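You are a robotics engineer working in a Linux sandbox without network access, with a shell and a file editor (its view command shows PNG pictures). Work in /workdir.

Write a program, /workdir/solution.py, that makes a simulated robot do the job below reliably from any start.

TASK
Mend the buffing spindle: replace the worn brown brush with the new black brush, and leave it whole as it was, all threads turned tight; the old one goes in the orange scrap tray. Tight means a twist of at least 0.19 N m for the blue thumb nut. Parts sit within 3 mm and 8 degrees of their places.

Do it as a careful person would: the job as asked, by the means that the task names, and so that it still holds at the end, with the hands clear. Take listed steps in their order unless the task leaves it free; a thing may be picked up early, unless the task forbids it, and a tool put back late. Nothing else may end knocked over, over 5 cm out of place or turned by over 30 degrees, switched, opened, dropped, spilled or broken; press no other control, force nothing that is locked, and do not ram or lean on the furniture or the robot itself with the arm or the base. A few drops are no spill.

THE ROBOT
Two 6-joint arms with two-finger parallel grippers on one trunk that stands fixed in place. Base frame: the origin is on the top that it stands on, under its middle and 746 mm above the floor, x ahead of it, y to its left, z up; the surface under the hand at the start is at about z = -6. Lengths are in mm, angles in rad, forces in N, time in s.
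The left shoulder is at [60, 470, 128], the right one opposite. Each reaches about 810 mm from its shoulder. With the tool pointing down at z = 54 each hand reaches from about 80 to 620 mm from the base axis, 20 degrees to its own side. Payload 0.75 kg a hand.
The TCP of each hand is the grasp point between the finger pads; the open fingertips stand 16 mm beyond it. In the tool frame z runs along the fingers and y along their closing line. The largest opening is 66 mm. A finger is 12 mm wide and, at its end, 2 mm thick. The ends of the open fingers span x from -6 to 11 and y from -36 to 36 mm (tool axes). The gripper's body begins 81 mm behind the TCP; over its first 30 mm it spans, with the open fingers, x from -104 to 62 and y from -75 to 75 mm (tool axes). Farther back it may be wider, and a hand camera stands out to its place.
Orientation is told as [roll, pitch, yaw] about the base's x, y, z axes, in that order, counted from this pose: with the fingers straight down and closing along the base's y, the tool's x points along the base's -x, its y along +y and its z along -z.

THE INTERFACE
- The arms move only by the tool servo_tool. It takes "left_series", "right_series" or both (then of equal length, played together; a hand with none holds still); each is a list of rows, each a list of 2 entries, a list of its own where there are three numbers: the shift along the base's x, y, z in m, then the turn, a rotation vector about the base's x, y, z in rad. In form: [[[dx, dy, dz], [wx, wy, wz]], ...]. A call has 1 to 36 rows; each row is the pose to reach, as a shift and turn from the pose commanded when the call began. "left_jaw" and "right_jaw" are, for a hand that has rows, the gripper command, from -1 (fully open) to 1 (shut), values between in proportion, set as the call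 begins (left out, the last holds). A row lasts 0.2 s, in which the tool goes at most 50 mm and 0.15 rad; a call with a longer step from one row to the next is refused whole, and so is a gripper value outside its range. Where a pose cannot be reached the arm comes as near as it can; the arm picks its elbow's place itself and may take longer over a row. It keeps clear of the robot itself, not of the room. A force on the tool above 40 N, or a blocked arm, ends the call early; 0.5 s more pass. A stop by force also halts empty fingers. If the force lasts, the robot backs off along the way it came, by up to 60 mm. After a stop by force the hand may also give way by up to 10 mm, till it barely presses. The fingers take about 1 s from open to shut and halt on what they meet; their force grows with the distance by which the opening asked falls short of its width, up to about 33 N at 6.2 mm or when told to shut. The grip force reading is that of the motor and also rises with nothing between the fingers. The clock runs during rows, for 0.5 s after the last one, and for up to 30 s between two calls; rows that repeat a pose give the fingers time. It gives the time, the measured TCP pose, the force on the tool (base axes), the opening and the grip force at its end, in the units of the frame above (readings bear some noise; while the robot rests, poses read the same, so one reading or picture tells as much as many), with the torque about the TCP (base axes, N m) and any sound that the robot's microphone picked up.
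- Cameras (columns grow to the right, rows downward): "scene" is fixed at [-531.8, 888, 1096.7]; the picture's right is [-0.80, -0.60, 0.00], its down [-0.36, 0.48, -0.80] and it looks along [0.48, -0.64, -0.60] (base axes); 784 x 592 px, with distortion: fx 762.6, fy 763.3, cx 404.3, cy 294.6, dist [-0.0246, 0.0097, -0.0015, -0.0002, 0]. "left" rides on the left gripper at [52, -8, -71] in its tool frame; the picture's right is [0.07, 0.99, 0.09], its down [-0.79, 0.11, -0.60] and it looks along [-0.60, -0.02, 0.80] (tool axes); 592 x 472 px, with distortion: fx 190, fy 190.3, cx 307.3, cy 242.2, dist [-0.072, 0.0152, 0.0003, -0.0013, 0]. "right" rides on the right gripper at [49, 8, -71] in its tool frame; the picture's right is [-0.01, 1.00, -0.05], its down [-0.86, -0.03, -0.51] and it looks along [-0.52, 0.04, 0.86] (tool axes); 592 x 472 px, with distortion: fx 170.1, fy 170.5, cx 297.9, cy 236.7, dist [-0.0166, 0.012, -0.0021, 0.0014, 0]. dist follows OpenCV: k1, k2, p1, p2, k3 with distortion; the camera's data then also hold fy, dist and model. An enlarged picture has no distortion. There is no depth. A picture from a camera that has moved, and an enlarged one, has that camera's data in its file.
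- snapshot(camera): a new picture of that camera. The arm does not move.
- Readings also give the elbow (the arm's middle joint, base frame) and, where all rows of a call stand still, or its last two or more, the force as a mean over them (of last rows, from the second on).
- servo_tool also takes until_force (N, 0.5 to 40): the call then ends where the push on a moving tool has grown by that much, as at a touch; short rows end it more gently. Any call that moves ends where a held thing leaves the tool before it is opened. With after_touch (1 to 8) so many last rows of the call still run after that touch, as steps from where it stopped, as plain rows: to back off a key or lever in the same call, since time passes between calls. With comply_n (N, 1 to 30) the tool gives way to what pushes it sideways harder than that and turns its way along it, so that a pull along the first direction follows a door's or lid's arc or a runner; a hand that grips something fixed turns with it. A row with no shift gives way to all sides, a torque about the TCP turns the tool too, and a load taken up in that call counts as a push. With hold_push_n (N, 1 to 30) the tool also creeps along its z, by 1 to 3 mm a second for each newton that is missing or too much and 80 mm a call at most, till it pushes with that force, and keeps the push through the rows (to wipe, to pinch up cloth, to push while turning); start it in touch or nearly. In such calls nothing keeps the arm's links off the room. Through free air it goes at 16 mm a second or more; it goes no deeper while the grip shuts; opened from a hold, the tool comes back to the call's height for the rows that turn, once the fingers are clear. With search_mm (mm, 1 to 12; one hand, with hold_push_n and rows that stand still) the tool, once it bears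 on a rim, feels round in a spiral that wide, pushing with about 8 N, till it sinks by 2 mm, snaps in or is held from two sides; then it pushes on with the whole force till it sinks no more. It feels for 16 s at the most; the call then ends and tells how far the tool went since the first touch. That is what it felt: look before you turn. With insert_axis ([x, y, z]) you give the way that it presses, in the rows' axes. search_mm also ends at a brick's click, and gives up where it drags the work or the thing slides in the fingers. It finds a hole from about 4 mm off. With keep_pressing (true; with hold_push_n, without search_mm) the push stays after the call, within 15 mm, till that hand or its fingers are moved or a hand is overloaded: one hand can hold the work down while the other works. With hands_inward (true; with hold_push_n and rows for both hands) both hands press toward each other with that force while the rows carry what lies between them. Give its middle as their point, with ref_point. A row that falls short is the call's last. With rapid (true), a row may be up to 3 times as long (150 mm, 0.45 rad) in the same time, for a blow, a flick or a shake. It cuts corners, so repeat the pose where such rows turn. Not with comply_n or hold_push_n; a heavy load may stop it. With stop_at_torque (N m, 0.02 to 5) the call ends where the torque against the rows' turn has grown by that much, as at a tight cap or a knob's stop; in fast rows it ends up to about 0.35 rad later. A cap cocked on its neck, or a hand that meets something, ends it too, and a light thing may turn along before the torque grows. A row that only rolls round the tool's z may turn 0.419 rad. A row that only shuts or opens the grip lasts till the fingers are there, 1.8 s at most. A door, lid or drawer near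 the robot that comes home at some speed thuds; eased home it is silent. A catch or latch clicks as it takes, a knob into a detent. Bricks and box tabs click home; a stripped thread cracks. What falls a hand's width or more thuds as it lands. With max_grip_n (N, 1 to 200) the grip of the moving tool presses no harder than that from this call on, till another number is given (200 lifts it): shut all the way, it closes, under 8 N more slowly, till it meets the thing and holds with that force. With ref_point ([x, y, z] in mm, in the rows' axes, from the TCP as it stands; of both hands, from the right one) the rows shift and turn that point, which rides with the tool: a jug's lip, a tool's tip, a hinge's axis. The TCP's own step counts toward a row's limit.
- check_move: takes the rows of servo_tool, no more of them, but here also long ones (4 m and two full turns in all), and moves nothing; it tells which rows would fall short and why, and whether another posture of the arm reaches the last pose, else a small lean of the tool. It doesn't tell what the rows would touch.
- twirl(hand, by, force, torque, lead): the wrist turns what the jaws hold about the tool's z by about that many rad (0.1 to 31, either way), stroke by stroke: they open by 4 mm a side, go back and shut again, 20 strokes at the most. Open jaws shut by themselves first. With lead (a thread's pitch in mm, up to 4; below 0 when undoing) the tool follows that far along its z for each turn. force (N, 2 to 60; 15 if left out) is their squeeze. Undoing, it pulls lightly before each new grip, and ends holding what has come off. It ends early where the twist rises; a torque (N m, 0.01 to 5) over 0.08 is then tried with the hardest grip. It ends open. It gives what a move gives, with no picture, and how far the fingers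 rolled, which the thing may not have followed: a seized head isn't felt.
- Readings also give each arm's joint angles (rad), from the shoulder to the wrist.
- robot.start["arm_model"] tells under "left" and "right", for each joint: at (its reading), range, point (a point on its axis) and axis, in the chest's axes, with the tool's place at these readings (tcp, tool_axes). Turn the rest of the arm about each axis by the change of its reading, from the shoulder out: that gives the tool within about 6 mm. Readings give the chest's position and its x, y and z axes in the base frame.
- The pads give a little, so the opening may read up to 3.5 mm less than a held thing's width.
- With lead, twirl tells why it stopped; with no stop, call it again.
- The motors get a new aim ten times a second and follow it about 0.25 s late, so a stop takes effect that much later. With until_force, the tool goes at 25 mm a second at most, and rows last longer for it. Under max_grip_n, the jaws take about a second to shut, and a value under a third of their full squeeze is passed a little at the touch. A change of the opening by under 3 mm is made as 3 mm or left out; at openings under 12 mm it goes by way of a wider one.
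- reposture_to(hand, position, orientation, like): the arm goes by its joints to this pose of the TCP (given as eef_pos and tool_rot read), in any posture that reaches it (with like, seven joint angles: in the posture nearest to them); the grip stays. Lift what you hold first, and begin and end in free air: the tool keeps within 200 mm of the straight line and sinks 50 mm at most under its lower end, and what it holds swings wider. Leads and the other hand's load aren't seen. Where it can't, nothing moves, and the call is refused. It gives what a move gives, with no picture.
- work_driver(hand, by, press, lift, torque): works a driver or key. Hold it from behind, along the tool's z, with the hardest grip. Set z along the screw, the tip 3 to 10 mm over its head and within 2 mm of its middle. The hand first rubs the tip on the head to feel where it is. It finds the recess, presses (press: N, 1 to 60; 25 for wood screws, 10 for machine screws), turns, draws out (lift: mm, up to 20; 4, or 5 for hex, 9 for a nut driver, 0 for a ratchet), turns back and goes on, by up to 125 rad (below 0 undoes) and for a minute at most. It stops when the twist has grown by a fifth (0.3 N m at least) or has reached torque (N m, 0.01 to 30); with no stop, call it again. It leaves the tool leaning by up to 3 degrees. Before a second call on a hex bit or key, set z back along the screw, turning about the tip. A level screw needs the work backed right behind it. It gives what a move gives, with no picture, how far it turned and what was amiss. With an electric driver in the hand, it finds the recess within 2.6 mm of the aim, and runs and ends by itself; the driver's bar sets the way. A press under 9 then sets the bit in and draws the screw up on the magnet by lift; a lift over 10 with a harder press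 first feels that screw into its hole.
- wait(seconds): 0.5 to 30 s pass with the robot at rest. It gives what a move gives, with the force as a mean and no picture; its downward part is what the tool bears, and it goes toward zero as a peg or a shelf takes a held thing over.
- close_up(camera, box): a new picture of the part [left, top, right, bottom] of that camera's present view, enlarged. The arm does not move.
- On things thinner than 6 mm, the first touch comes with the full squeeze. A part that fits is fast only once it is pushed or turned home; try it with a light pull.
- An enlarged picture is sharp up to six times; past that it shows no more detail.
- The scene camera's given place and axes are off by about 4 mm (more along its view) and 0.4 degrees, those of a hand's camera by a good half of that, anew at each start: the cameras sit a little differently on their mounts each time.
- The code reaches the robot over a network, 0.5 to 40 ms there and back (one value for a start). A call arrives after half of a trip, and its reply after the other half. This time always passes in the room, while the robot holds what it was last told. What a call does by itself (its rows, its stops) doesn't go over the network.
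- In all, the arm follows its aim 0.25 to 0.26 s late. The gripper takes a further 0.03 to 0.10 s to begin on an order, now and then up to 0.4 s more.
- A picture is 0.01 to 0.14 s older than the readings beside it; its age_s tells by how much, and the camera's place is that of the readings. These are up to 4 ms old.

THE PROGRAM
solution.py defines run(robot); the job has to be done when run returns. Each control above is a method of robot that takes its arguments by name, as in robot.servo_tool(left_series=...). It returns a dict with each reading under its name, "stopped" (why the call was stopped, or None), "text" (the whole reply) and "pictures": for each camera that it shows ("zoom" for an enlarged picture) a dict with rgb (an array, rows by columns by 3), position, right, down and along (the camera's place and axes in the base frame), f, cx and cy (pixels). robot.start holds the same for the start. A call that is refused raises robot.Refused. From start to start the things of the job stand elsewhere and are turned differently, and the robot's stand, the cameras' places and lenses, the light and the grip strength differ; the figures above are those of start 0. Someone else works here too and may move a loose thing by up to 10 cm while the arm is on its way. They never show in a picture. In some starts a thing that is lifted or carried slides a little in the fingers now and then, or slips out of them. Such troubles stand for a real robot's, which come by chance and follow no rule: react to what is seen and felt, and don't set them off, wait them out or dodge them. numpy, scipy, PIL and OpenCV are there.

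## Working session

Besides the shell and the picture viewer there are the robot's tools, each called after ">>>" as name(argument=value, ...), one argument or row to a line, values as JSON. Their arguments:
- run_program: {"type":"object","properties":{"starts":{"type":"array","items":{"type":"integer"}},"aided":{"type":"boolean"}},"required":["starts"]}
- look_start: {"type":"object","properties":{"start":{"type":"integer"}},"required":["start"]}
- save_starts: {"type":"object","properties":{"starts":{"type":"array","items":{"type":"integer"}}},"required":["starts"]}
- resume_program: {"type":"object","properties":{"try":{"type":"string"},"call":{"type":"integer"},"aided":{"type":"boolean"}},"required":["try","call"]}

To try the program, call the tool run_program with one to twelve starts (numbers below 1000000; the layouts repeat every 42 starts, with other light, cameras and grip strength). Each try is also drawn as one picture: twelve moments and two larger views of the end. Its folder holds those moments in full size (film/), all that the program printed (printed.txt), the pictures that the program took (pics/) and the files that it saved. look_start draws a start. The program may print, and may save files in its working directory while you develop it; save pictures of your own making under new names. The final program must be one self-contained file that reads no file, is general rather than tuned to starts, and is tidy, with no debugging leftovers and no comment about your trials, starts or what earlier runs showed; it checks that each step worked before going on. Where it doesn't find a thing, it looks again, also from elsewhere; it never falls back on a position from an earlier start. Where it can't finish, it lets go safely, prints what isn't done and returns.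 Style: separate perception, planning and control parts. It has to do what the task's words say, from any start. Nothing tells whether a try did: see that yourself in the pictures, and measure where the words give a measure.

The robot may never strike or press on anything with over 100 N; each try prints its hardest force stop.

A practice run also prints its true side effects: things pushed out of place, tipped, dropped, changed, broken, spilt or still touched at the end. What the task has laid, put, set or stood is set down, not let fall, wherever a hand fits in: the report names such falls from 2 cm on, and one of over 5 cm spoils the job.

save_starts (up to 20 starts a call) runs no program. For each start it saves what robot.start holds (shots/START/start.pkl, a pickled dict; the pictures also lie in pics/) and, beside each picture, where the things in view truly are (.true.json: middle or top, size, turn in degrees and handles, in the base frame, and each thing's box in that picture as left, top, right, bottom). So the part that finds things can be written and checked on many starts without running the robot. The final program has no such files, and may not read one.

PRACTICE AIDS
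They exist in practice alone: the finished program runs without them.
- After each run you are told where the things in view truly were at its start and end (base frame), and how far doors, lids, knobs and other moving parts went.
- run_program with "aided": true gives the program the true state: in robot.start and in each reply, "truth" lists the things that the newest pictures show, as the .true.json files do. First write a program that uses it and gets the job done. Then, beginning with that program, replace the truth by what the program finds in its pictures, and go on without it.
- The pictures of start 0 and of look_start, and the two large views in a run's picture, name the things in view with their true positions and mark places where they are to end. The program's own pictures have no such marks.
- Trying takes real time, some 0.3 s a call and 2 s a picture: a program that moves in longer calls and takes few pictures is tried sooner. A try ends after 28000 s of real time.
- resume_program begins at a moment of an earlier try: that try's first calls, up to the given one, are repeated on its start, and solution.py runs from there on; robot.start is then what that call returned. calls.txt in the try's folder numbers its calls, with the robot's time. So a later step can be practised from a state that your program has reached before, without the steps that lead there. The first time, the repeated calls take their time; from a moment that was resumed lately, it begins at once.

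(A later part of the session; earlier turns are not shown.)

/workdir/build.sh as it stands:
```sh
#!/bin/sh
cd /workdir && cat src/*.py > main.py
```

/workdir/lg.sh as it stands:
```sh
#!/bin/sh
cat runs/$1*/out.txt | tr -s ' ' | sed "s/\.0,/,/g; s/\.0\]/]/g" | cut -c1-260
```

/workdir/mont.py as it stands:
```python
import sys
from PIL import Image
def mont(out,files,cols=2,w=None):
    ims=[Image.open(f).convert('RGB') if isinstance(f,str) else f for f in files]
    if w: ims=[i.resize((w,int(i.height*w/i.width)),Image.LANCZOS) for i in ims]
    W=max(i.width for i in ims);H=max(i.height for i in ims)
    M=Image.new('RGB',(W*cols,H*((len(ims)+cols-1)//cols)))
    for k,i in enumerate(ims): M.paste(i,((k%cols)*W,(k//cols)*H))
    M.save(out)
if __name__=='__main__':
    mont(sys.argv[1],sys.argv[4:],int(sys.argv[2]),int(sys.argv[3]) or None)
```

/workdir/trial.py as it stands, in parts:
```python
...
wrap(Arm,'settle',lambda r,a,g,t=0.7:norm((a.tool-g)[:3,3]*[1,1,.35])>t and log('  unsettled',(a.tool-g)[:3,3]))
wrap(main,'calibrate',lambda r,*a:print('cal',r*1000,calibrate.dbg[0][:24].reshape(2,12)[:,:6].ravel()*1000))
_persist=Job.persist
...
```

```bash
cd /workdir && cat src/g_job.py
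```

```text
# ======================================================================================
# The job
# ======================================================================================

ROUGH_LEVEL = -5.0  # of the bench, until it is measured
SPINDLE_HEIGHT = 142.0
BASE_MARKS = (("red", 10, 46, 60),)
TRAY_MARKS = (("orange", 22, 0, 88),)
TRAY_FLOOR = 4.0
GOOD_FIT = 0.7  # the share of a part's edges that must be found
STROKE = 2.8  # the wrist's roll to either side
TIGHT = 0.33  # N m, with a margin over the 0.19 that is asked for
ATTEMPTS = 5


@dataclass(eq=False)
class Part:
    """A part of the spindle, with its nominal sizes and what is known of its place."""

    name: str
    shape: Shape
    depth: float  # of its top under the shaft's tip, when it is mounted
    height: float = 0.0
    radius: float = 0.0
    width: float = 0.0  # where it is gripped
    bite: float = 0.0  # how far the fingertips go under its top
    marks: tuple = ()
    pose: np.ndarray = None
    seen_by: Arm = None

    @property
    def top(self):
        return self.pose[:3, 3]


class Job:
    """The repair, step by step. Each step looks before it acts, checks what it did and can be tried again."""

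    def __init__(self, robot):
        self.arms = [Arm(robot, "left"), Arm(robot, "right")]
        self.arm = self.arms[1]  # the one at work; the other rests
        self.nut = Part("thumb nut", NUT, 0, 16, 17, 33, 11.5, (("blue", 13, 0, 17),))
        self.flange = Part("flange", FLANGE, 17, 13, 21, 28, 8, (("busy", 8, 0, 21), ("bench", 0, 32, 42)))
        self.worn = Part("worn brush", HUB, 30, 43, 48, 43, 11, (("brown", 33, 8, 46),))
        self.new = Part("new brush", HUB, 30, 43, 48, 43, 11, (("tan", 46, 8, 20), ("black", 34, 26, 44)))
        self.spacer = Part("spacer", SPACER, 73)
        self.parts = [self.nut, self.flange, self.worn, self.new, self.spacer]
        self.size, self.tray, self.room = 1.0, None, None
        self.tip = (ROUGH_LEVEL + SPINDLE_HEIGHT) * UP  # of the shaft
        self.thread = 0.0  # how far the nut rises before it comes free
        self.load, self.held = None, None  # the part in the hand, and its pose in the tool's frame

    def run(self):
        steps = [("finding the things", self.survey),
                 ("taking off the nut", self.remove_nut),
                 ("taking off the flange", self.remove_flange),
                 ("putting the worn brush in the tray", self.scrap),
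                 ("mounting the new brush", lambda: self.mount(self.new, self.spacer)),
                 ("mounting the flange", lambda: self.mount(self.flange, self.new)),
                 ("mounting the nut", lambda: self.mount(self.nut, self.flange)),
                 ("tightening the nut", self.tighten)]
        while steps and self.persist(*steps[0]):
            steps.pop(0)
        self.persist("clearing the hand", self.withdraw)
        print("Not done: " + "; ".join(name for name, _ in steps) if steps else "The spindle is mended.")

    def persist(self, name, step):
        for _ in range(ATTEMPTS):
            try:
                step()
                return True
            except Trouble as trouble:
                print(f"Trouble in {name}: {trouble}")
                for _ in range(3):
                    with suppress(Trouble):
                        self.recover()
                        break
        return False

    # ---- What is known ----

    @property
    def level(self):
        """The height of the bench."""
        return self.tip[2] - SPINDLE_HEIGHT * self.size

    @property
    def safe_height(self):
        """The height at which the hand and its load pass over the spindle."""
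        return self.tip[2] + max(45, self.held[2, 3] + self.load.height + 20 if self.load else 0)

    def on_spindle(self, part):
        return level_distance(part.top, self.tip) < 15

    def seated(self, part, raised=0.0):
        return (self.on_spindle(part) and tilt(part.pose) < 0.12
                and part.top[2] - (self.tip[2] - part.depth * self.size) < raised + 2.8)

    def nearest_arm(self, position):
        return min(self.arms, key=lambda arm: level_distance(position, arm.chain.shoulder))

    def lean_over_spindle(self, arm, part):
        return least_lean(arm.chain, self.tip + UP * (part.height + 32))

    def shift_spindle(self, place):
        shift = (place - self.tip) * [1, 1, 0]
        for part in self.parts:
            if self.on_spindle(part):
                part.pose, part.seen_by = shifted(part.pose, shift), None
        self.tip = self.tip + shift

    # ---- Moving the arms ----

    def use(self, arm):
        if arm is not self.arm:
            self.rest()
            self.arm = arm

    def go(self, pose):
        self.arm.regain_aim()
        self.arm.travel(pose, self.safe_height)

    def rest(self):
        self.go(side_pose(self.arm.side, *RESTING))

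    def recover(self):
        """After trouble, get the hand into free air and set down what it holds."""
        arm = self.arm
        for part in self.parts:
            part.seen_by = None
        if self.load and arm.width < 0.6 * self.load.width:
            self.let_go_of(frame(np.r_[arm.tcp[:2], self.level + self.load.height]))
        if not self.load:
            arm.set_jaws(FULL_OPENING)
        if self.load and level_distance(arm.tcp, self.tip) < 15:
            arm.lift(np.r_[arm.tcp[:2], self.safe_height - 8])
        elif arm.tcp[2] < self.safe_height:
            arm.rise_to(self.safe_height + 8, step=10)
        arm.regain_aim()
        arm.roll(0)
        if self.load:
            self.park([arm])

    def withdraw(self):
        if self.load:
            self.park([self.arm])
        self.rest()

    # ---- Looking ----

    def survey(self):
        """Calibrate the arms on pictures of the bench, and find the things in them."""
        views = []
        for arm in self.arms:
            self.use(arm)
            arm.regain_aim()
            for station in SURVEY:
                arm.move(side_pose(arm.side, *station), 35, linger=3)
                views.append(arm.look())
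        if calibrate([arm.chain for arm in self.arms], views).max() > 0.01:
            raise Trouble("the pictures don't show enough to calibrate the arms")
        places = [spot_marks(views, marks, self.level, WORK_AREA) for marks in
                  (BASE_MARKS + (("blue", SPINDLE_HEIGHT - 4, 0, 16),), self.new.marks, TRAY_MARKS)]
        if not all(places):
            raise Trouble("the spindle, the new brush or the tray isn't to be seen")
        (base,), (brush,), (self.tray,) = places
        self.tip, self.new.pose = base + SPINDLE_HEIGHT * UP, frame(brush + self.new.height * UP)
        for part in (self.nut, self.flange, self.worn, self.spacer):
            part.pose = frame(self.tip - part.depth * UP)
        self.room = free_room(views, self.level)

    def sight(self, part, guess, reach):
        """Look closely for a part near a guess. Gives the view, and the part's pose if it is there."""
        view = self.arm.look_at(guess[:3, 3], 26 + reach)
        mounted = part is not self.load and level_distance(guess[:3, 3], self.tip) < 15
        pose, share = fit_part(view, part.shape, self.size, frame(guess[:3, 3]) if mounted else guess, reach, mounted)
        return view, pose if share >= GOOD_FIT else None

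    def confirm(self, part, tolerance):
        """Check that a part is still where it was seen."""
        view, pose = self.sight(part, part.pose, 7)
        if pose is None or ray_gap(view.camera[:3, 3], pose[:3, 3], part.top) > tolerance:
            part.seen_by = None
            raise Trouble(f"the {part.name} isn't where it was")

    def measure(self, part, guess):
        """Hover over a guess and, if the part is there, fix its pose from two sides."""
        arm, sightings = self.arm, []
        self.go(plan_hover(arm.chain, guess[:3, 3], self.tip))
        for spin in (1.5, -1.5):
            if guess is not None:
                arm.roll(spin)
                sightings.append(self.sight(part, guess, 6 if sightings else 16))
                guess = sightings[-1][1]
        arm.roll(0)
        if guess is None:
            return False
        pose, scale, gap = triangulate(*zip(*sightings))
        if gap > 4 or abs(scale - 1) > 0.09:
            return False
        if level_distance(pose[:3, 3], self.tip) < 25:
            self.shift_spindle(pose[:3, 3])
        if part is self.nut and not self.thread:
            self.size *= scale
        part.pose, part.seen_by = pose, arm
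        return True

    def overlook(self, position, bearing=0.0):
        self.go(plan_overlook(self.arm.chain, position, bearing))
        if self.arm.width < FULL_OPENING - 3:
            self.arm.set_jaws(FULL_OPENING)

    def guesses(self, part):
        """Poses at which a part may be, the likeliest first. Later ones come from looking around."""
        was_mounted, last, views = self.on_spindle(part), part.top.copy(), []
        rise = np.clip(last[2] - self.tip[2], 0, 12) if part is self.nut else -part.depth * self.size
        yield frame(self.tip + rise * UP) if was_mounted else part.pose
        for bearing, reach in ((0.0, 130), (1.1, 200), (-1.1, 400)):
            self.overlook(last, bearing)
            views.append(self.arm.look())
            area = (level_distance(GRID, last) < reach) & (GRID[..., 0] > 60) & (GRID[..., 0] < 530)
            if was_mounted:
                for base in spot_marks(views, BASE_MARKS, self.level, area & (level_distance(GRID, last) < 130)):
                    self.shift_spindle(base)
                    yield frame(self.tip + rise * UP)
            for place in spot_marks(views, part.marks, self.level, area, 3) if part.marks else ():
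                self.overlook(place)
                _, pose = self.sight(part, frame(place + part.height * UP), 14)
                if pose is not None:
                    yield pose

    def locate(self, part):
        if not any(self.measure(part, guess) for guess in self.guesses(part)):
            raise Trouble(f"the {part.name} isn't to be seen")

    def locate_tray(self):
        for bearing in (0.0, 0.0, 0.9, -0.9):
            self.overlook(self.tray, bearing)
            for place in spot_marks([self.arm.look()], TRAY_MARKS, self.level, level_distance(GRID, self.tray) < 150):
                moved, self.tray = level_distance(place, self.tray), place
                if moved < 20:
                    return
        raise Trouble("the tray isn't to be seen")

    # ---- Handling parts ----

    def grasp(self, part, lean):
        """Shut the fingers on a part that has just been located."""
        arm = self.arm
        grip = plan_grip(arm.chain, part.pose if tilt(part.pose) > 0.07 else frame(part.top),
                         part.bite * self.size, lean, self.tip)
        if grip is None:
            raise Trouble(f"the {part.name} lies where it can't be gripped")
        arm.set_jaws(part.width * self.size + 14)
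        arm.settle(shifted(grip, part.pose[:3, 2] * (part.bite + 7)), 1.0)
        self.confirm(part, 2.5)
        arm.move(grip, 2.5, linger=4, shiver=True)
        if norm(arm.tcp - grip[:3, 3]) > 1.5:
            arm.move(grip, 2.5, linger=7, shiver=True)
        if norm(arm.tcp - grip[:3, 3]) > 3.5:
            raise Trouble(f"the fingers didn't get round the {part.name}")
        self.squeeze(part)
        self.load, self.held = part, relative(arm.tool, part.pose)

    def squeeze(self, part):
        self.arm.set_jaws(0)
        if not -7 < self.arm.width - part.width * self.size < 3:
            raise Trouble(f"the fingers missed the {part.name}")

    def take(self, part, lean=0.0):
        """Pick a part up and lift it clear. The other arm first brings it near if it is out of reach."""
        arm = self.arm
        needed = self.lean_over_spindle(arm, part) if self.on_spindle(part) else least_lean(arm.chain, part.top)
        if needed > 0.31 and self.nearest_arm(part.top) is not arm:
            self.use(self.nearest_arm(part.top))
            self.take(part)
            self.park(self.arms)
            self.use(arm)
        if part.seen_by is not arm:
            self.locate(part)
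        if not self.on_spindle(part):
            self.grasp(part, lean)
            arm.slide(25 * part.pose[:3, 2])
            return
        self.grasp(part, max(lean, self.lean_over_spindle(arm, part)))
        clear = arm.tcp + UP * (self.tip[2] + 14 + part.height * self.size - part.top[2])
        if arm.slide(14 * UP, 1.5, spin=0.5 * (part is self.nut))[2] < 7 and arm.lift_force < -13:
            arm.slide(-14 * UP)
            self.release()
            raise Trouble(f"the {part.name} doesn't come off")
        arm.lift(clear)

    def check_load(self):
        """See how the part now sits in the fingers."""
        arm, part = self.arm, self.load
        if arm.width < 0.6 * part.width:
            raise Trouble(f"the {part.name} slipped out")
        view, pose = self.sight(part, arm.tool @ self.held, 7)
        if pose is not None:
            self.held = relative(view.tool, pose)
        return pose is not None

    def holding_at(self, top):
        return plan_release(self.arm.chain, self.held, top)

    def lower_load(self, top, free_way=(0, 0)):
        """Lower the part until it is borne. Gives how far above the expected height it then is."""
        goal = self.holding_at(top)[:3, 3]
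        self.arm.lower(goal - 9 * UP, goal[2] + np.array(free_way))
        return self.arm.tcp[2] - goal[2]

    def let_go_of(self, pose):
        self.load.pose, self.load.seen_by, self.load = pose, None, None

    def release(self):
        self.let_go_of(self.arm.tool @ self.held)
        self.back_off()

    def back_off(self):
        self.arm.set_jaws(self.arm.width + 15)
        self.arm.rise_to(self.arm.tcp[2] + 30, step=8)

    def set_down(self, place):
        """Stand the held part on a level place. Gives False, still holding it, if something is in the way."""
        top = place + UP * self.load.height * self.size
        self.go(self.holding_at(top + 42 * UP))
        self.check_load()
        if self.lower_load(top, (7, 60)) > 10:
            self.arm.slide(25 * UP)
            return False
        self.release()
        return True

    def park(self, arms):
        """Set the held part down on the bench where these arms reach it."""
        things = [(self.tip, 65), (self.tray, 95)]
        things += [(part.top, part.radius) for part in self.parts if part is not self.load]
        if len(arms) == 1 and self.load.shape is not HUB:  # keep a place free for passing a brush across
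            things.append((plan_spot(self.room, [arm.chain for arm in self.arms], 48, self.tip, things), 48))
        for _ in range(3):
            spot = plan_spot(self.room, [arm.chain for arm in arms], self.load.radius, self.tip, things)
            if self.set_down(spot + self.level * UP):
                return
            things.append((spot, 50))
        raise Trouble(f"there is no free place for the {self.load.name}")

    def slip_on(self, seat, raised):
        """Lower the held part over the shaft onto its seat, trying a little to the side if it meets the tip."""
        arm, part = self.arm, self.load
        self.go(plan_peek(arm.chain, seat.top, self.safe_height))
        self.confirm(seat, 5)
        over, home = self.tip + UP * (part.height * self.size + 8), self.tip + UP * (raised - part.depth * self.size)
        self.go(self.holding_at(over + 10 * UP))
        for offset in [np.zeros(3)] * 2 + [turn(UP * 2.5 * step) @ [1.4, 0, 0] for step in range(5)]:
            if not self.check_load():
                raise Trouble(f"the {part.name} sits badly in the fingers")
            arm.settle(self.holding_at(over + offset), 0.7 if part is self.nut else 1.0)
            if self.lower_load(home + offset, (4, over[2] - home[2] - 11)) < 3:
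                return self.release()
            arm.lift(self.holding_at(over + offset)[:3, 3])
        seat.seen_by = None
        raise Trouble(f"the {part.name} doesn't go on the shaft")

    # ---- Turning the nut ----

    def straddle_nut(self, spin):
        """Put the open fingers round the nut, with the wrist's axis on the nut's."""
        arm, goal = self.arm, facing(self.arm.chain, self.nut.top + 2 * UP)
        arm.set_jaws(self.nut.width * self.size + 16)
        arm.settle(within_reach(arm.chain, shifted(goal, 20 * UP), self.nut.top), 1.5)
        self.confirm(self.nut, 2.5)
        arm.settle(goal)
        arm.roll(spin)

    def turn_nut(self, way, **options):
        """Turn the nut in pairs of strokes until it stops moving along the shaft. Gives False if the twist rose."""
        arm, nut, last = self.arm, self.nut, None
        self.straddle_nut(-way * STROKE)
        for _ in range(10):
            _, pose = self.sight(nut, nut.pose, 6)
            if pose is None:
                raise Trouble("the nut isn't between the fingers")
            if last is not None:
                moved = (pose - last)[:3, 3]
                nut.pose, self.tip = shifted(nut.pose, moved), self.tip + moved * [1, 1, 0]
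                self.thread = max(self.thread, nut.top[2] - self.tip[2])
                if way * moved[2] < 1.0:
                    return True
                arm.settle(frame(nut.top + 2 * UP, swing(arm.tool[:3, 2], -UP) @ arm.tool[:3, :3]), 1.0)
            last = pose
            for _ in range(2):
                self.squeeze(nut)
                if not arm.roll(way * STROKE, **options):
                    return False
                arm.set_jaws(nut.width * self.size + 16)
                arm.roll(-way * STROKE)
        raise Trouble("the nut's thread doesn't end")

    def leave_nut(self):
        self.back_off()
        self.arm.roll(0)
        self.arm.regain_aim()

    def reach_nut(self):
        """Locate the nut with the nearer arm, and bring the spindle closer if the tool can't stand upright on it."""
        self.use(self.nearest_arm(self.tip))
        self.locate(self.nut)
        arm, nut = self.arm, self.nut
        inward = -outward(arm.chain, nut.top)
        short = next(way for way in range(0, 400, 4) if reaches(arm.chain, facing(arm.chain, nut.top + 12 * UP + way * inward)))
        if short:
            self.grasp(nut, least_lean(arm.chain, nut.top + 40 * UP) + 0.05)
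            self.load, goal = None, shifted(arm.tool, (short + 8) * inward)
            arm.lift(arm.tcp + 9 * UP)
            arm.slide((goal[:3, 3] - arm.tcp) * [1, 1, 0])
            arm.settle(goal, 2.0)
            self.shift_spindle(apply(arm.tool, self.held[:3, 3]))
            self.back_off()
            self.locate(nut)

    # ---- The steps ----

    def remove_nut(self):
        if self.on_spindle(self.nut):
            self.reach_nut()
            if not self.thread:
                self.tip = self.nut.top.copy()
            self.turn_nut(1)
            self.leave_nut()
        self.take(self.nut)
        self.park([self.arm])

    def remove_flange(self):
        self.use(self.nearest_arm(self.tip))
        self.locate(self.flange)
        if self.on_spindle(self.flange):  # the nut may have sat short of tight
            slack = self.tip[2] - self.flange.top[2] - self.flange.depth * self.size
            self.tip, self.thread = self.tip - slack * UP, self.thread + slack
        self.take(self.flange)
        self.park([self.arm])

    def scrap(self):
        self.use(self.nearest_arm(self.tray))
        self.locate_tray()
        self.take(self.worn)
        if not self.set_down(self.tray + TRAY_FLOOR * UP):
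            raise Trouble("the worn brush doesn't reach the tray's floor")
        self.locate(self.worn)
        self.locate_tray()
        if level_distance(self.worn.top, self.tray) > 40 or tilt(self.worn.pose) > 0.15:
            raise Trouble("the worn brush doesn't lie in the tray")

    def mount(self, part, seat):
        raised = self.thread * (part is self.nut)
        arm = self.nearest_arm(part.top)
        self.use(arm if part is self.new and self.lean_over_spindle(arm, part) < 0.31 else self.nearest_arm(self.tip))
        if self.on_spindle(part):
            self.locate(part)
        if self.seated(part, raised):
            return
        if not self.on_spindle(part):
            if seat.seen_by is not self.arm:
                self.locate(seat)
            self.tip = seat.top + UP * seat.depth * self.size
        self.take(part, self.lean_over_spindle(self.arm, part))
        self.slip_on(seat, raised)
        self.locate(part)
        if not self.seated(part, raised):
            raise Trouble(f"the {part.name} isn't down on its seat")

    def tighten(self):
        nut = self.nut
        if nut.seen_by is not self.arm:
            self.reach_nut()
        arm = self.arm
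        self.turn_nut(-1, stop_at_torque=0.2)
        self.leave_nut()
        self.locate(nut)
        if not self.seated(nut):
            raise Trouble("the nut doesn't run down its thread")
        self.straddle_nut(1.0)
        idle = []
        for spin in (0.9, 0.8, 0.7):
            arm.roll(spin)
            idle.append(arm.twist)
        self.squeeze(nut)
        twists, place = [0.0], arm.tcp
        for spin in np.arange(0.66, -1.2, -0.04):
            arm.roll(spin)
            twists.append(arm.twist - np.mean(idle))
            if np.mean(twists[-2:]) > TIGHT or level_distance(arm.tcp, place) > 2.5:
                break
        self.leave_nut()
        if np.mean(np.sort(twists)[-2:]) < TIGHT - 0.06:
            raise Trouble("the nut isn't tight yet")


def run(robot):
    Job(robot).run()
```

```bash
cd /workdir && sed -i 's/,calibrate.dbg\[0\]/,main.calibrate.dbg[0]/' trial.py && cat dev.py && cat solution.py && ./build.sh && python -c "import trial"
```

```text
import sys; sys.path.insert(0,'/workdir')
import main,pickle,os,time
from main import *
np.set_printoptions(precision=1,suppress=True,linewidth=200)
def TR(r): return {t['name']:t for t in r.get('truth',[])}
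def tr(a,names=('nut','spindle')): return [(t['name'][-6:],t['centre'],t['yaw'],t['tilt']) for t in a.reply.get('truth',[]) if any(n in t['name'] for n in names)]
def show(a,tag,names=()):
    T=a.tool;r=a.reply
    print(tag,r['clock'],T[:3,3],'tilt',np.degrees(T[:2,2]),'q6 %.2f'%a.reading[5],'lag',((a.reading-a.aim)*1000).round().astype(int),'F',a.force,'Mz',a.moment[2],'w',a.width,r[a.hand+'_grasp_force'],r.get('stopped') or '',*[l for l in r['text'].split('\n') if not l.startswith(('left_','right_','clock','chest','left joints','right joints','stop'))],*tr(a,names))
from PIL import Image
from mont import mont
def draw(v,shape,size,pose,txt=''):
    im=v.rgb.copy()
    for u in v.project(apply(pose,visible_rims(v,shape,size,pose)[0])): cv2.circle(im,tuple(np.round(u*16).astype(int).tolist()),24,(255,0,0),-1,cv2.LINE_AA,4)
    cv2.putText(im,txt,(5,30),0,0.9,(255,0,255),2)
    return Image.fromarray(im)
class Counted:
    """Robot proxy that counts calls and is left out of pickles."""
    def __init__(s,r,n=0): s.__dict__.update(r=r,n=n)
    def __getattr__(s,k):
        if k.startswith('__') or 'r' not in s.__dict__: raise AttributeError(k)
        f=getattr(s.r,k)
        if k in('start','Refused'): return f
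        def g(**a): s.n+=1;return f(**a)
        return g
    def __getstate__(s): return dict(n=s.n)
def save(name,rb,obj):
    pickle.dump((rb,obj),open(f'{name}.pkl','wb'));print('CHECKPOINT',name,'call',rb.n)
def load(robot,path):
    rb,obj=pickle.load(open(f'/workdir/runs/{path}.pkl','rb'));rb.__dict__['r']=robot;return rb,obj
def quiet(): sys.stdout=open('out.txt','w',buffering=1)
cnt=[0]
def pic(im,name):
    im.save(f'z{cnt[0]:02d}_{name}.jpg',quality=90);cnt[0]+=1
def setup(robot):
    rb=Counted(robot)
    arms=[Arm(rb,h) for h in('left','right')];views=[]
    arms[1].move(side_pose(-1,*RESTING))
    for a in arms:
        for p in SURVEY:
            a.move(side_pose(a.side,*p),35,linger=3);views.append(a.look())
        a.move(side_pose(a.side,*RESTING),35);show(a,'rest')
    print(calibrate([a.chain for a in arms],views)*1000)
    e,cov,cnt=calibrate.dbg;k=np.r_[[1000]*6,1,1,1,[1000]*3];print(e[:24].reshape(2,12)*k,cnt)
    return rb,arms,views
def locate3(a,shape,size,p,name,lean=0.01):
    O=[];P=[];V=[]
    for q6 in(-2.1,0,2.1):
        a.roll(q6);v=a.look_at(p,35);pose,q=fit_rims(v,shape,size,frame(p),15,lean);O.append(v.camera[:3,3]);P.append(pose[:3,3]);V.append(v)
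    pic(draw(v,shape,size,pose),name)
    O=np.array(O);P=np.array(P);d=norm(P-O,axis=1);c=meeting_point(O,(P-O)/d[:,None])
    print('  ',name,c,'err',c-p,'scale',(norm(c-O,axis=1)/d*100),'miss',norm(np.cross(c-O,(P-O)/d[:,None]),axis=1),q)
    pickle.dump(V,open(f'v_{name}.pkl','wb'))
    return c
def scene(rb,st,c,name,r=90):
    p=st['pictures']['scene'];c=np.array(c)-p['position'];z=c@p['along'];u=p['cx']+p['f']*(c@p['right'])/z;v=p['cy']+p['f']*(c@p['down'])/z;r=r*p['f']/z
    o=rb.close_up(camera='scene',box=[int(u-r),int(v-r),int(u+r),int(v+r)]);pic(Image.fromarray(o['pictures']['zoom']['rgb']),name)
import sys; sys.path.insert(0,"/workdir")
import trial
def run(robot): trial.go(robot)
```

>>> run_program(
  starts=[39,7,32,0],
  aided=true,
)

```text
start 39: the program ran to its end; ended at 480 s after 275 calls; force stops 0; side effects: none; picture: runs/023_start39/film.png
truly, at the start (base frame, mm): buffing spindle middle [384.0, 1.0, 69.0], turned -125.0 degrees; cotton buffing wheel middle [384.0, 1.0, 41.0], turned -125.0 degrees; steel spacer middle [384.0, 1.0, 60.0], turned -125.0 degrees; new black brush middle [357.0, 185.0, 29.0], turned -73.0 degrees; clamp flange middle [384.0, 1.0, 115.0], turned -125.0 degrees; blue thumb nut middle [384.0, 1.0, 132.0], turned 150.0 degrees; worn brown brush middle [384.0, 1.0, 87.0], turned -125.0 degrees; scrap top [348.0, -224.0, 4.0], turned -79.0 degrees; brush board middle [391.0, 171.0, 10.0], turned -88.0 degrees; orange scrap tray middle [348.0, -224.0, 15.0], turned -79.0 degrees; leaflet middle [614.0, 145.0, 132.0], turned -90.0 degrees
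truly, at the end (base frame, mm):

start 7: the program ran to its end; ended at 851 s after 481 calls; force stops 0; side effects: none; picture: runs/023_start7/film.png
truly, at the start (base frame, mm): buffing spindle middle [374.0, 108.0, 70.0], turned -93.0 degrees; cotton buffing wheel middle [374.0, 108.0, 42.0], turned -93.0 degrees; steel spacer middle [374.0, 108.0, 61.0], turned -93.0 degrees; new black brush middle [319.0, 312.0, 30.0], turned -164.0 degrees; clamp flange middle [374.0, 108.0, 117.0], turned -93.0 degrees; blue thumb nut middle [374.0, 108.0, 132.0], turned -93.0 degrees; worn brown brush middle [374.0, 108.0, 88.0], turned -93.0 degrees; scrap top [393.0, -67.0, 4.0], turned -82.0 degrees; orange scrap tray middle [393.0, -67.0, 16.0], turned -82.0 degrees; brush board middle [346.0, 303.0, 10.0], turned -74.0 degrees; leaflet middle [588.0, 127.0, 132.0], turned -83.0 degrees; red lead middle [371.0, -393.0, 2.0]; red plug middle [309.0, -415.0, 7.0], turned 172.0 degrees; red plug middle [266.0, -422.0, 5.0], turned -142.0 degrees
truly, at the end (base frame, mm): buffing spindle middle [369.0, 110.0, 70.0], turned -99.0 degrees; cotton buffing wheel middle [369.0, 110.0, 42.0], turned -98.0 degrees; steel spacer middle [369.0, 110.0, 61.0], turned -98.0 degrees; new black brush middle [369.0, 110.0, 88.0], turned 163.0 degrees; clamp flange middle [368.0, 110.0, 117.0], turned -80.0 degrees; blue thumb nut middle [369.0, 110.0, 132.0], turned 169.0 degrees; worn brown brush middle [392.0, -63.0, 25.0], turned -129.0 degrees; scrap top [393.0, -67.0, 4.0], turned -82.0 degrees; red plug middle [266.0, -422.0, 5.0], turned -142.0 degrees; red plug middle [309.0, -415.0, 7.0], turned 172.0 degrees; brush board middle [346.0, 303.0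, 10.0], turned -74.0 degrees; red lead middle [371.0, -393.0, 2.0]; white plug middle [147.0, 603.0, 5.0], turned -62.0 degrees; white lead middle [231.0, 653.0, 2.0]; white plug middle [133.0, 663.0, 5.0], turned 133.0 degrees; orange scrap tray middle [393.0, -67.0, 16.0], turned -82.0 degrees

start 32: the program ran to its end; ended at 908 s after 527 calls; force stops 0; side effects: none; picture: runs/023_start32/film.png
truly, at the start (base frame, mm): buffing spindle middle [362.0, -33.0, 68.0], turned -88.0 degrees; cotton buffing wheel middle [362.0, -33.0, 40.0], turned -88.0 degrees; steel spacer middle [362.0, -33.0, 60.0], turned -88.0 degrees; new black brush middle [427.0, 138.0, 25.0], turned -176.0 degrees; clamp flange middle [362.0, -33.0, 114.0], turned -88.0 degrees; blue thumb nut middle [362.0, -33.0, 131.0], turned -160.0 degrees; worn brown brush middle [362.0, -33.0, 87.0], turned -88.0 degrees; scrap top [323.0, -277.0, 2.0], turned -82.0 degrees; orange scrap tray middle [323.0, -277.0, 13.0], turned -82.0 degrees; brush board middle [359.0, 183.0, 9.0], turned -99.0 degrees; leaflet middle [602.0, 42.0, 131.0], turned -93.0 degrees; red plug middle [185.0, -516.0, 4.0], turned -157.0 degrees; red lead middle [266.0, -571.0, 1.0]; white plug middle [323.0, 473.0, 4.0], turned -44.0 degrees
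truly, at the end (base frame, mm): buffing spindle middle [370.0, -46.0, 68.0], turned -109.0 degrees; cotton buffing wheel middle [370.0, -46.0, 40.0], turned -108.0 degrees; steel spacer middle [370.0, -46.0, 60.0], turned -108.0 degrees; new black brush middle [371.0, -46.0, 87.0], turned 139.0 degrees; clamp flange middle [370.0, -45.0, 114.0], turned -121.0 degrees; blue thumb nut middle [370.0, -46.0, 129.0], turned 32.0 degrees; worn brown brush middle [325.0, -276.0, 24.0], turned -108.0 degrees; scrap top [327.0, -275.0, 2.0], turned -84.0 degrees; white plug middle [323.0, 473.0, 4.0], turned -44.0 degrees; orange scrap tray middle [327.0, -275.0, 13.0], turned -84.0 degrees; red plug middle [185.0, -516.0, 4.0], turned -157.0 degrees; white plug middle [253.0, 559.0, 4.0], turned -77.0 degrees; red lead middle [266.0, -571.0, 1.0]; brush board middle [359.0, 183.0, 9.0], turned -99.0 degrees; red plug middle [165.0, -580.0, 4.0], turned -103.0 degrees; white lead middle [363.0, 568.0, 1.0]

start 0: the program ran to its end; ended at 966 s after 545 calls; force stops 0; side effects: none; picture: runs/023_start0/film.png
truly, at the start (base frame, mm): buffing spindle middle [387.0, -50.0, 65.0], turned -119.0 degrees; cotton buffing wheel middle [387.0, -50.0, 36.0], turned -119.0 degrees; new black brush middle [317.0, 126.0, 24.0], turned -168.0 degrees; clamp flange middle [387.0, -50.0, 112.0], turned -119.0 degrees; blue thumb nut middle [387.0, -50.0, 127.0], turned -119.0 degrees; worn brown brush middle [387.0, -50.0, 83.0], turned -119.0 degrees; scrap top [284.0, -303.0, -2.0], turned -76.0 degrees; brush board middle [340.0, 142.0, 5.0], turned -102.0 degrees; orange scrap tray middle [284.0, -303.0, 9.0], turned -76.0 degrees; leaflet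 middle [566.0, -158.0, 126.0], turned -94.0 degrees
truly, at the end (base frame, mm): buffing spindle middle [382.0, -52.0, 65.0], turned -127.0 degrees; cotton buffing wheel middle [382.0, -52.0, 36.0], turned -127.0 degrees; new black brush middle [382.0, -52.0, 83.0], turned 170.0 degrees; clamp flange middle [382.0, -52.0, 112.0], turned -114.0 degrees; blue thumb nut middle [382.0, -52.0, 127.0], turned -115.0 degrees; worn brown brush middle [286.0, -303.0, 20.0], turned -142.0 degrees; scrap top [284.0, -303.0, -2.0], turned -76.0 degrees; orange scrap tray middle [284.0, -303.0, 9.0], turned -76.0 degrees; white plug middle [292.0, 464.0, 0.0], turned 103.0 degrees; white plug middle [213.0, 511.0, 0.0], turned 107.0 degrees; white lead middle [319.0, 531.0, -2.0]; red plug middle [182.0, -544.0, 0.0], turned 49.0 degrees; red plug middle [152.0, -592.0, 0.0], turned -125.0 degrees; brush board middle [340.0, 142.0, 5.0], turned -102.0 degrees; red lead middle [247.0, -616.0, -4.0]; leaflet middle [566.0, -158.0, 126.0], turned -94.0 degrees
```

```bash
cd /workdir && ./lg.sh 023_start39; echo; ./lg.sh 023_start7
```

```text
0 == 0 finding the things call 0 nut(384,1,132 t0) fl(384,1,115 t0) worn(384,1,87 t0) new(357,185,29 t1) SP(384,1,69 t0 y-125) TRAY(348,-224,15 t0) BOARD(391,171,10 t0)
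cal [2. 2.1] [ 0.8 2.3 4.2 31.5 -33. 162.9 -29.8 -8.4 0.8 60. 24.2 50.2]
102 == 1 taking off the nut call 50 
121 measure r thumb nut [385. -0.6 141.1] d [-0. 1.9 4.1] t0.1 k0.971 gap1.1 
133 grasp [-1.6 0.1 7.5] lean 0.19 w32.0 
159 unsettled [-0.5 2. 4.9] nut(373,-14,137 t5) fl(373,-13,120 t5) worn(375,-11,92 t5) SP(377,-9,74 t5 y-131)
168 measure r thumb nut [382.1 -6.7 142.1] d [11.3 11.5 1. ] t0.3 k0.996 gap1.0 nut(381,-5,132 t0) fl(382,-5,115 t0) worn(381,-5,87 t0) SP(381,-5,69 t0 y-131)
249 unsettled [-0.2 0.9 -3.7] nut(384,-8,136 t0) fl(384,-8,115 t0) worn(383,-8,87 t0) SP(384,-8,69 t0 y-126)
287 !! right [387.5 -13.9 150.4] heard: thud nut(36,70,18 t122) fl(389,-16,115 t0) worn(389,-16,87 t0) SP(389,-16,69 t0 y143)
291 lowfit #10 0.57 [ 5.1 2.8 -14.2] 
Trouble in taking off the nut: the nut isn't between the fingers
301 lowfit #12 0.49 [ -2.7 3.9 -13.4] 
303 measure r thumb nut FAIL [386.2 -12.3 148.6] k0.996 gap1.0 
309 lowfit #13 0.76 [ 6.5 -7.7 -1.5] 
311 lowfit #14 0.45 [ -4. 6.2 -12.6] 
313 measure r thumb nut FAIL [390. -17.5 148.6] k0.996 gap1.0 
322 lowfit #15 0.71 [ 6.9 -7.8 -4.4] 
325 lowfit #16 0.46 [-4.8 5.9 19. ] 
326 measure r thumb nut FAIL [390. -17.5 148.6] k0.996 gap1.0 
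338 lowfit #18 0.45 [ -3.1 4.5 -14. ] 
339 measure r thumb nut FAIL [390. -17.5 148.6] k0.996 gap1.0 
Trouble in taking off the nut: the thumb nut isn't to be seen
343 lowfit #19 0.72 [ 7. -7.6 -3.8] 
346 lowfit #20 0.48 [ -4.3 6.1 -14.4] 
348 measure r thumb nut FAIL [390. -17.5 148.6] k0.996 gap1.0 
353 lowfit #21 0.75 [ 6.6 -7.8 -1. ] 
355 lowfit #22 0.52 [ -4.1 6.2 -17.3] 
357 measure r thumb nut FAIL [390. -17.5 148.6] k0.996 gap1.0 
366 lowfit #23 0.72 [ 7. -7.8 -4. ] 
369 lowfit #24 0.50 [ -4.1 6.6 -15.2] 
371 measure r thumb nut FAIL [390. -17.5 148.6] k0.996 gap1.0 
382 lowfit #26 0.45 [ -3.2 5. -11.3] 
384 measure r thumb nut FAIL [390. -17.5 148.6] k0.996 gap1.0 
Trouble in taking off the nut: the thumb nut isn't to be seen
388 lowfit #27 0.74 [ 6.6 -7.3 -4.1] 
391 lowfit #28 0.45 [-6.7 6.2 20.9] 
393 measure r thumb nut FAIL [390. -17.5 148.6] k0.996 gap1.0 
398 lowfit #29 0.74 [ 6.8 -7.6 -2.3] 
400 lowfit #30 0.40 [-1.1 -5.5 -1.5] 
402 measure r thumb nut FAIL [390. -17.5 148.6] k0.996 gap1.0 
412 lowfit #31 0.71 [ 6.7 -7.9 -4.1] 
414 lowfit #32 0.43 [ 1.8 -3.8 -8.5] 
416 measure r thumb nut FAIL [390. -17.5 148.6] k0.996 gap1.0 
425 lowfit #33 0.75 [ 6.4 -7.2 -3.7] 
428 lowfit #34 0.43 [ -3.4 5.5 -13.5] 
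430 measure r thumb nut FAIL [390. -17.5 148.6] k0.996 gap1.0 
Trouble in taking off the nut: the thumb nut isn't to be seen
434 lowfit #35 0.74 [ 6.5 -7.5 -3. ] 
436 lowfit #36 0.44 [ 2.3 -4.5 -9.9] 
438 measure r thumb nut FAIL [390. -17.5 148.6] k0.996 gap1.0 
443 lowfit #37 0.74 [ 6.6 -7.6 -3. ] 
446 lowfit #38 0.38 [ 7.8 -3.2 -16.4] 
448 measure r thumb nut FAIL [390. -17.5 148.6] k0.996 gap1.0 
457 lowfit #39 0.72 [ 7.1 -8.2 -2.1] 
459 lowfit #40 0.37 [ 1.8 -3.6 -10. ] 
461 measure r thumb nut FAIL [390. -17.5 148.6] k0.996 gap1.0 
473 lowfit #42 0.41 [-4.8 6.3 -8.1] 
474 measure r thumb nut FAIL [390. -17.5 148.6] k0.996 gap1.0 
Trouble in taking off the nut: the thumb nut isn't to be seen
476 == 2 clearing the hand call 274 
Not done: taking off the nut; taking off the flange; putting the worn brush in the tray; mounting the new brush; mounting the flange; mounting the nut; tightening the nut

0 == 0 finding the things call 0 nut(374,108,132 t0) fl(374,108,117 t0) worn(374,108,88 t0) new(319,312,30 t1) SP(374,108,70 t0 y-93) TRAY(393,-67,16 t0) BOARD(346,303,10 t0)
cal [1.9 2. ] [-11.7 -5.1 8.5 39.9 -7.1 17.3 -9.2 -8.8 10. 27.7 1. 10.2]
104 == 1 taking off the nut call 50 
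122 measure l thumb nut [372.2 106.6 139. ] d [-0.3 -0.9 2. ] t0.6 k1.002 gap0.4 
238 turned True [371.7 106.9 146.8] thread 7.9 Mz 0.0 nut(373,109,139 t0)
242 leave 
256 grasp [-0.1 -0.3 5.2] lean 0.00 w32.5 
262 taken [371.5 107.8 173.6] F -3.4 nut(373,110,160 t1)
267 inhand True [-0.6 0.1 6.2] [0.2 0.3] 0.93 nut(225,183,49 t1)
283 lowered 1.8 [225.8 181.7 20.8] maxF 14.6 nut(227,183,8 t0)
285 released 
285 == 2 taking off the flange call 143 
295 measure l flange [372.3 106.9 122.6] d [ 0.6 -0. 0.6] t0.4 k0.992 gap0.7 
307 grasp [ 0.5 -0.1 7. ] lean 0.00 w27.0 
315 taken [372.8 106.4 175.3] F -3.7 fl(374,108,155 t0)
320 inhand True [-1.2 0.2 15.2] [ 1. -0.1] 0.86 fl(161,128,41 t1)
335 lowered -0.6 [159.9 126.2 24.9] maxF 17.5 fl(161,127,6 t0)
338 released 
338 == 3 putting the worn brush in the tray call 176 
346 tray [392.5 -62.5 -2.7] 
359 measure l worn brush [372.4 107. 109.3] d [ 0.1 0.1 -0.2] t0.2 k0.999 gap0.7 
373 grasp [-1.1 0.1 4.7] lean 0.00 w41.1 
385 taken [371. 108.6 201.6] F -4.1 worn(373,109,176 t0)
390 inhand True [-1.8 -0.2 4.1] [-0.2 0.1] 0.91 worn(228,27,66 t1)
407 lowered 1.8 [223.5 31.4 46.3] maxF 12.0 worn(225,31,21 t0)
410 released worn(223,31,21 t0)
426 measure r worn brush [222.4 31.8 43.4] d [-1.6 2. 1.2] t0.2 k0.990 gap0.9 
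443 grasp [-0.9 -0.5 4.4] lean 0.00 w40.6 
447 taken [221.7 28.4 66.4] F -3.0 worn(223,29,40 t0)
453 inhand True [-2.2 -0.8 7. ] [-4. 0.6] 0.86 worn(395,-61,59 t3)
468 lowered 2.0 [390.5 -63.3 53.2] maxF 11.9 worn(393,-63,25 t0)
471 released 
479 measure r worn brush [391. -62.7 48.6] d [-1.7 -0.6 2.3] t1.8 k0.985 gap0.9 
484 tray [392.5 -62.5 -2.7] 
484 == 4 mounting the new brush call 260 
497 measure l spacer [372.3 106.9 66.6] d [-0.1 -0.1 0.1] t0.4 k1.003 gap0.6 
507 measure l new brush [317.6 310.5 51.4] d [-2.4 -4.5 13.4] t1.1 k0.995 gap0.4 
515 grasp [ 0.3 -0.1 5.3] lean 0.00 w41.8 
518 taken [314.1 312.3 80.5] F -3.2 new(316,314,53 t1)
530 inhand True [-0.5 0.2 5.7] [ 0.3 -0.4] 0.92 new(371,106,178 t0)
576 lowered -0.3 [372.3 106.8 115.1] maxF 13.2 new(373,109,89 t0)
579 released 
585 measure l new brush [372. 107.2 109.6] d [-0.3 0.2 -0. ] t0.1 k0.997 gap0.4 
585 == 5 mounting the flange call 320 
596 measure l flange [159.7 126.5 12.1] d [-0.6 1.2 2.4] t0.2 k0.994 gap0.7 
604 grasp [-0.5 0.3 7.5] lean 0.00 w27.0 
607 taken [158.7 129.7 44.2] F -2.9 fl(160,130,30 t0)
618 inhand True [-0.8 0.1 8. ] [-0.1 0.2] 0.86 fl(373,107,169 t0)
650 lowered -0.6 [371. 108.2 130. ] maxF 8.7 fl(373,109,117 t0)
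652 released 
659 measure l flange [372.2 107.2 122.4] d [ 0.3 0. -0.2] t0.4 k0.998 gap0.5 
659 == 6 mounting the nut call 366 
669 measure l thumb nut [225.5 181.7 14.4] d [-0.7 0.4 -0.2] t0.7 k1.003 gap0.6 
682 grasp [ 0.6 -0.3 4.7] lean 0.00 w32.6 
685 taken [224.8 183.5 43.2] F -4.3 nut(225,186,32 t0)
696 inhand True [0.7 0.1 4.6] [-0.2 0.2] 0.96 nut(376,109,171 t1)
723 lowered -0.7 [372.8 106.8 150.6] maxF 6.1 nut(374,109,139 t0)
726 released 
732 measure l thumb nut [372.4 107. 146.7] d [ 0.1 -0.1 0.7] t0.6 k0.999 gap0.5 
732 == 7 tightening the nut call 411 
814 !! left [368.3 107.9 141. ] stopped in row 15 (left hand): the torque grew by the amount asked; the commanded pose is now the measured one nut(369,110,132 t0) fl(368,110,117 t0) new(369,110,88 t0) SP(369,110,70 t0 y-99)
814 turned False [368.4 107.6 140.5] thread 7.3 Mz -0.31 
819 leave [0, 0, 1, -1, 3, -1, 0, -4, 5, 2, 4, 3, 2, 1, 1, 3, 1, 6, 5, 1, -31] 
826 measure l thumb nut [367.3 108.4 139. ] d [-1.1 0.8 -1.4] t0.7 k1.003 gap0.3 
846 leave [0, -3, -2, -3, 1, 0, -3, 24, 35, 37] 
846 == 8 clearing the hand call 479 
The spindle is mended.
```

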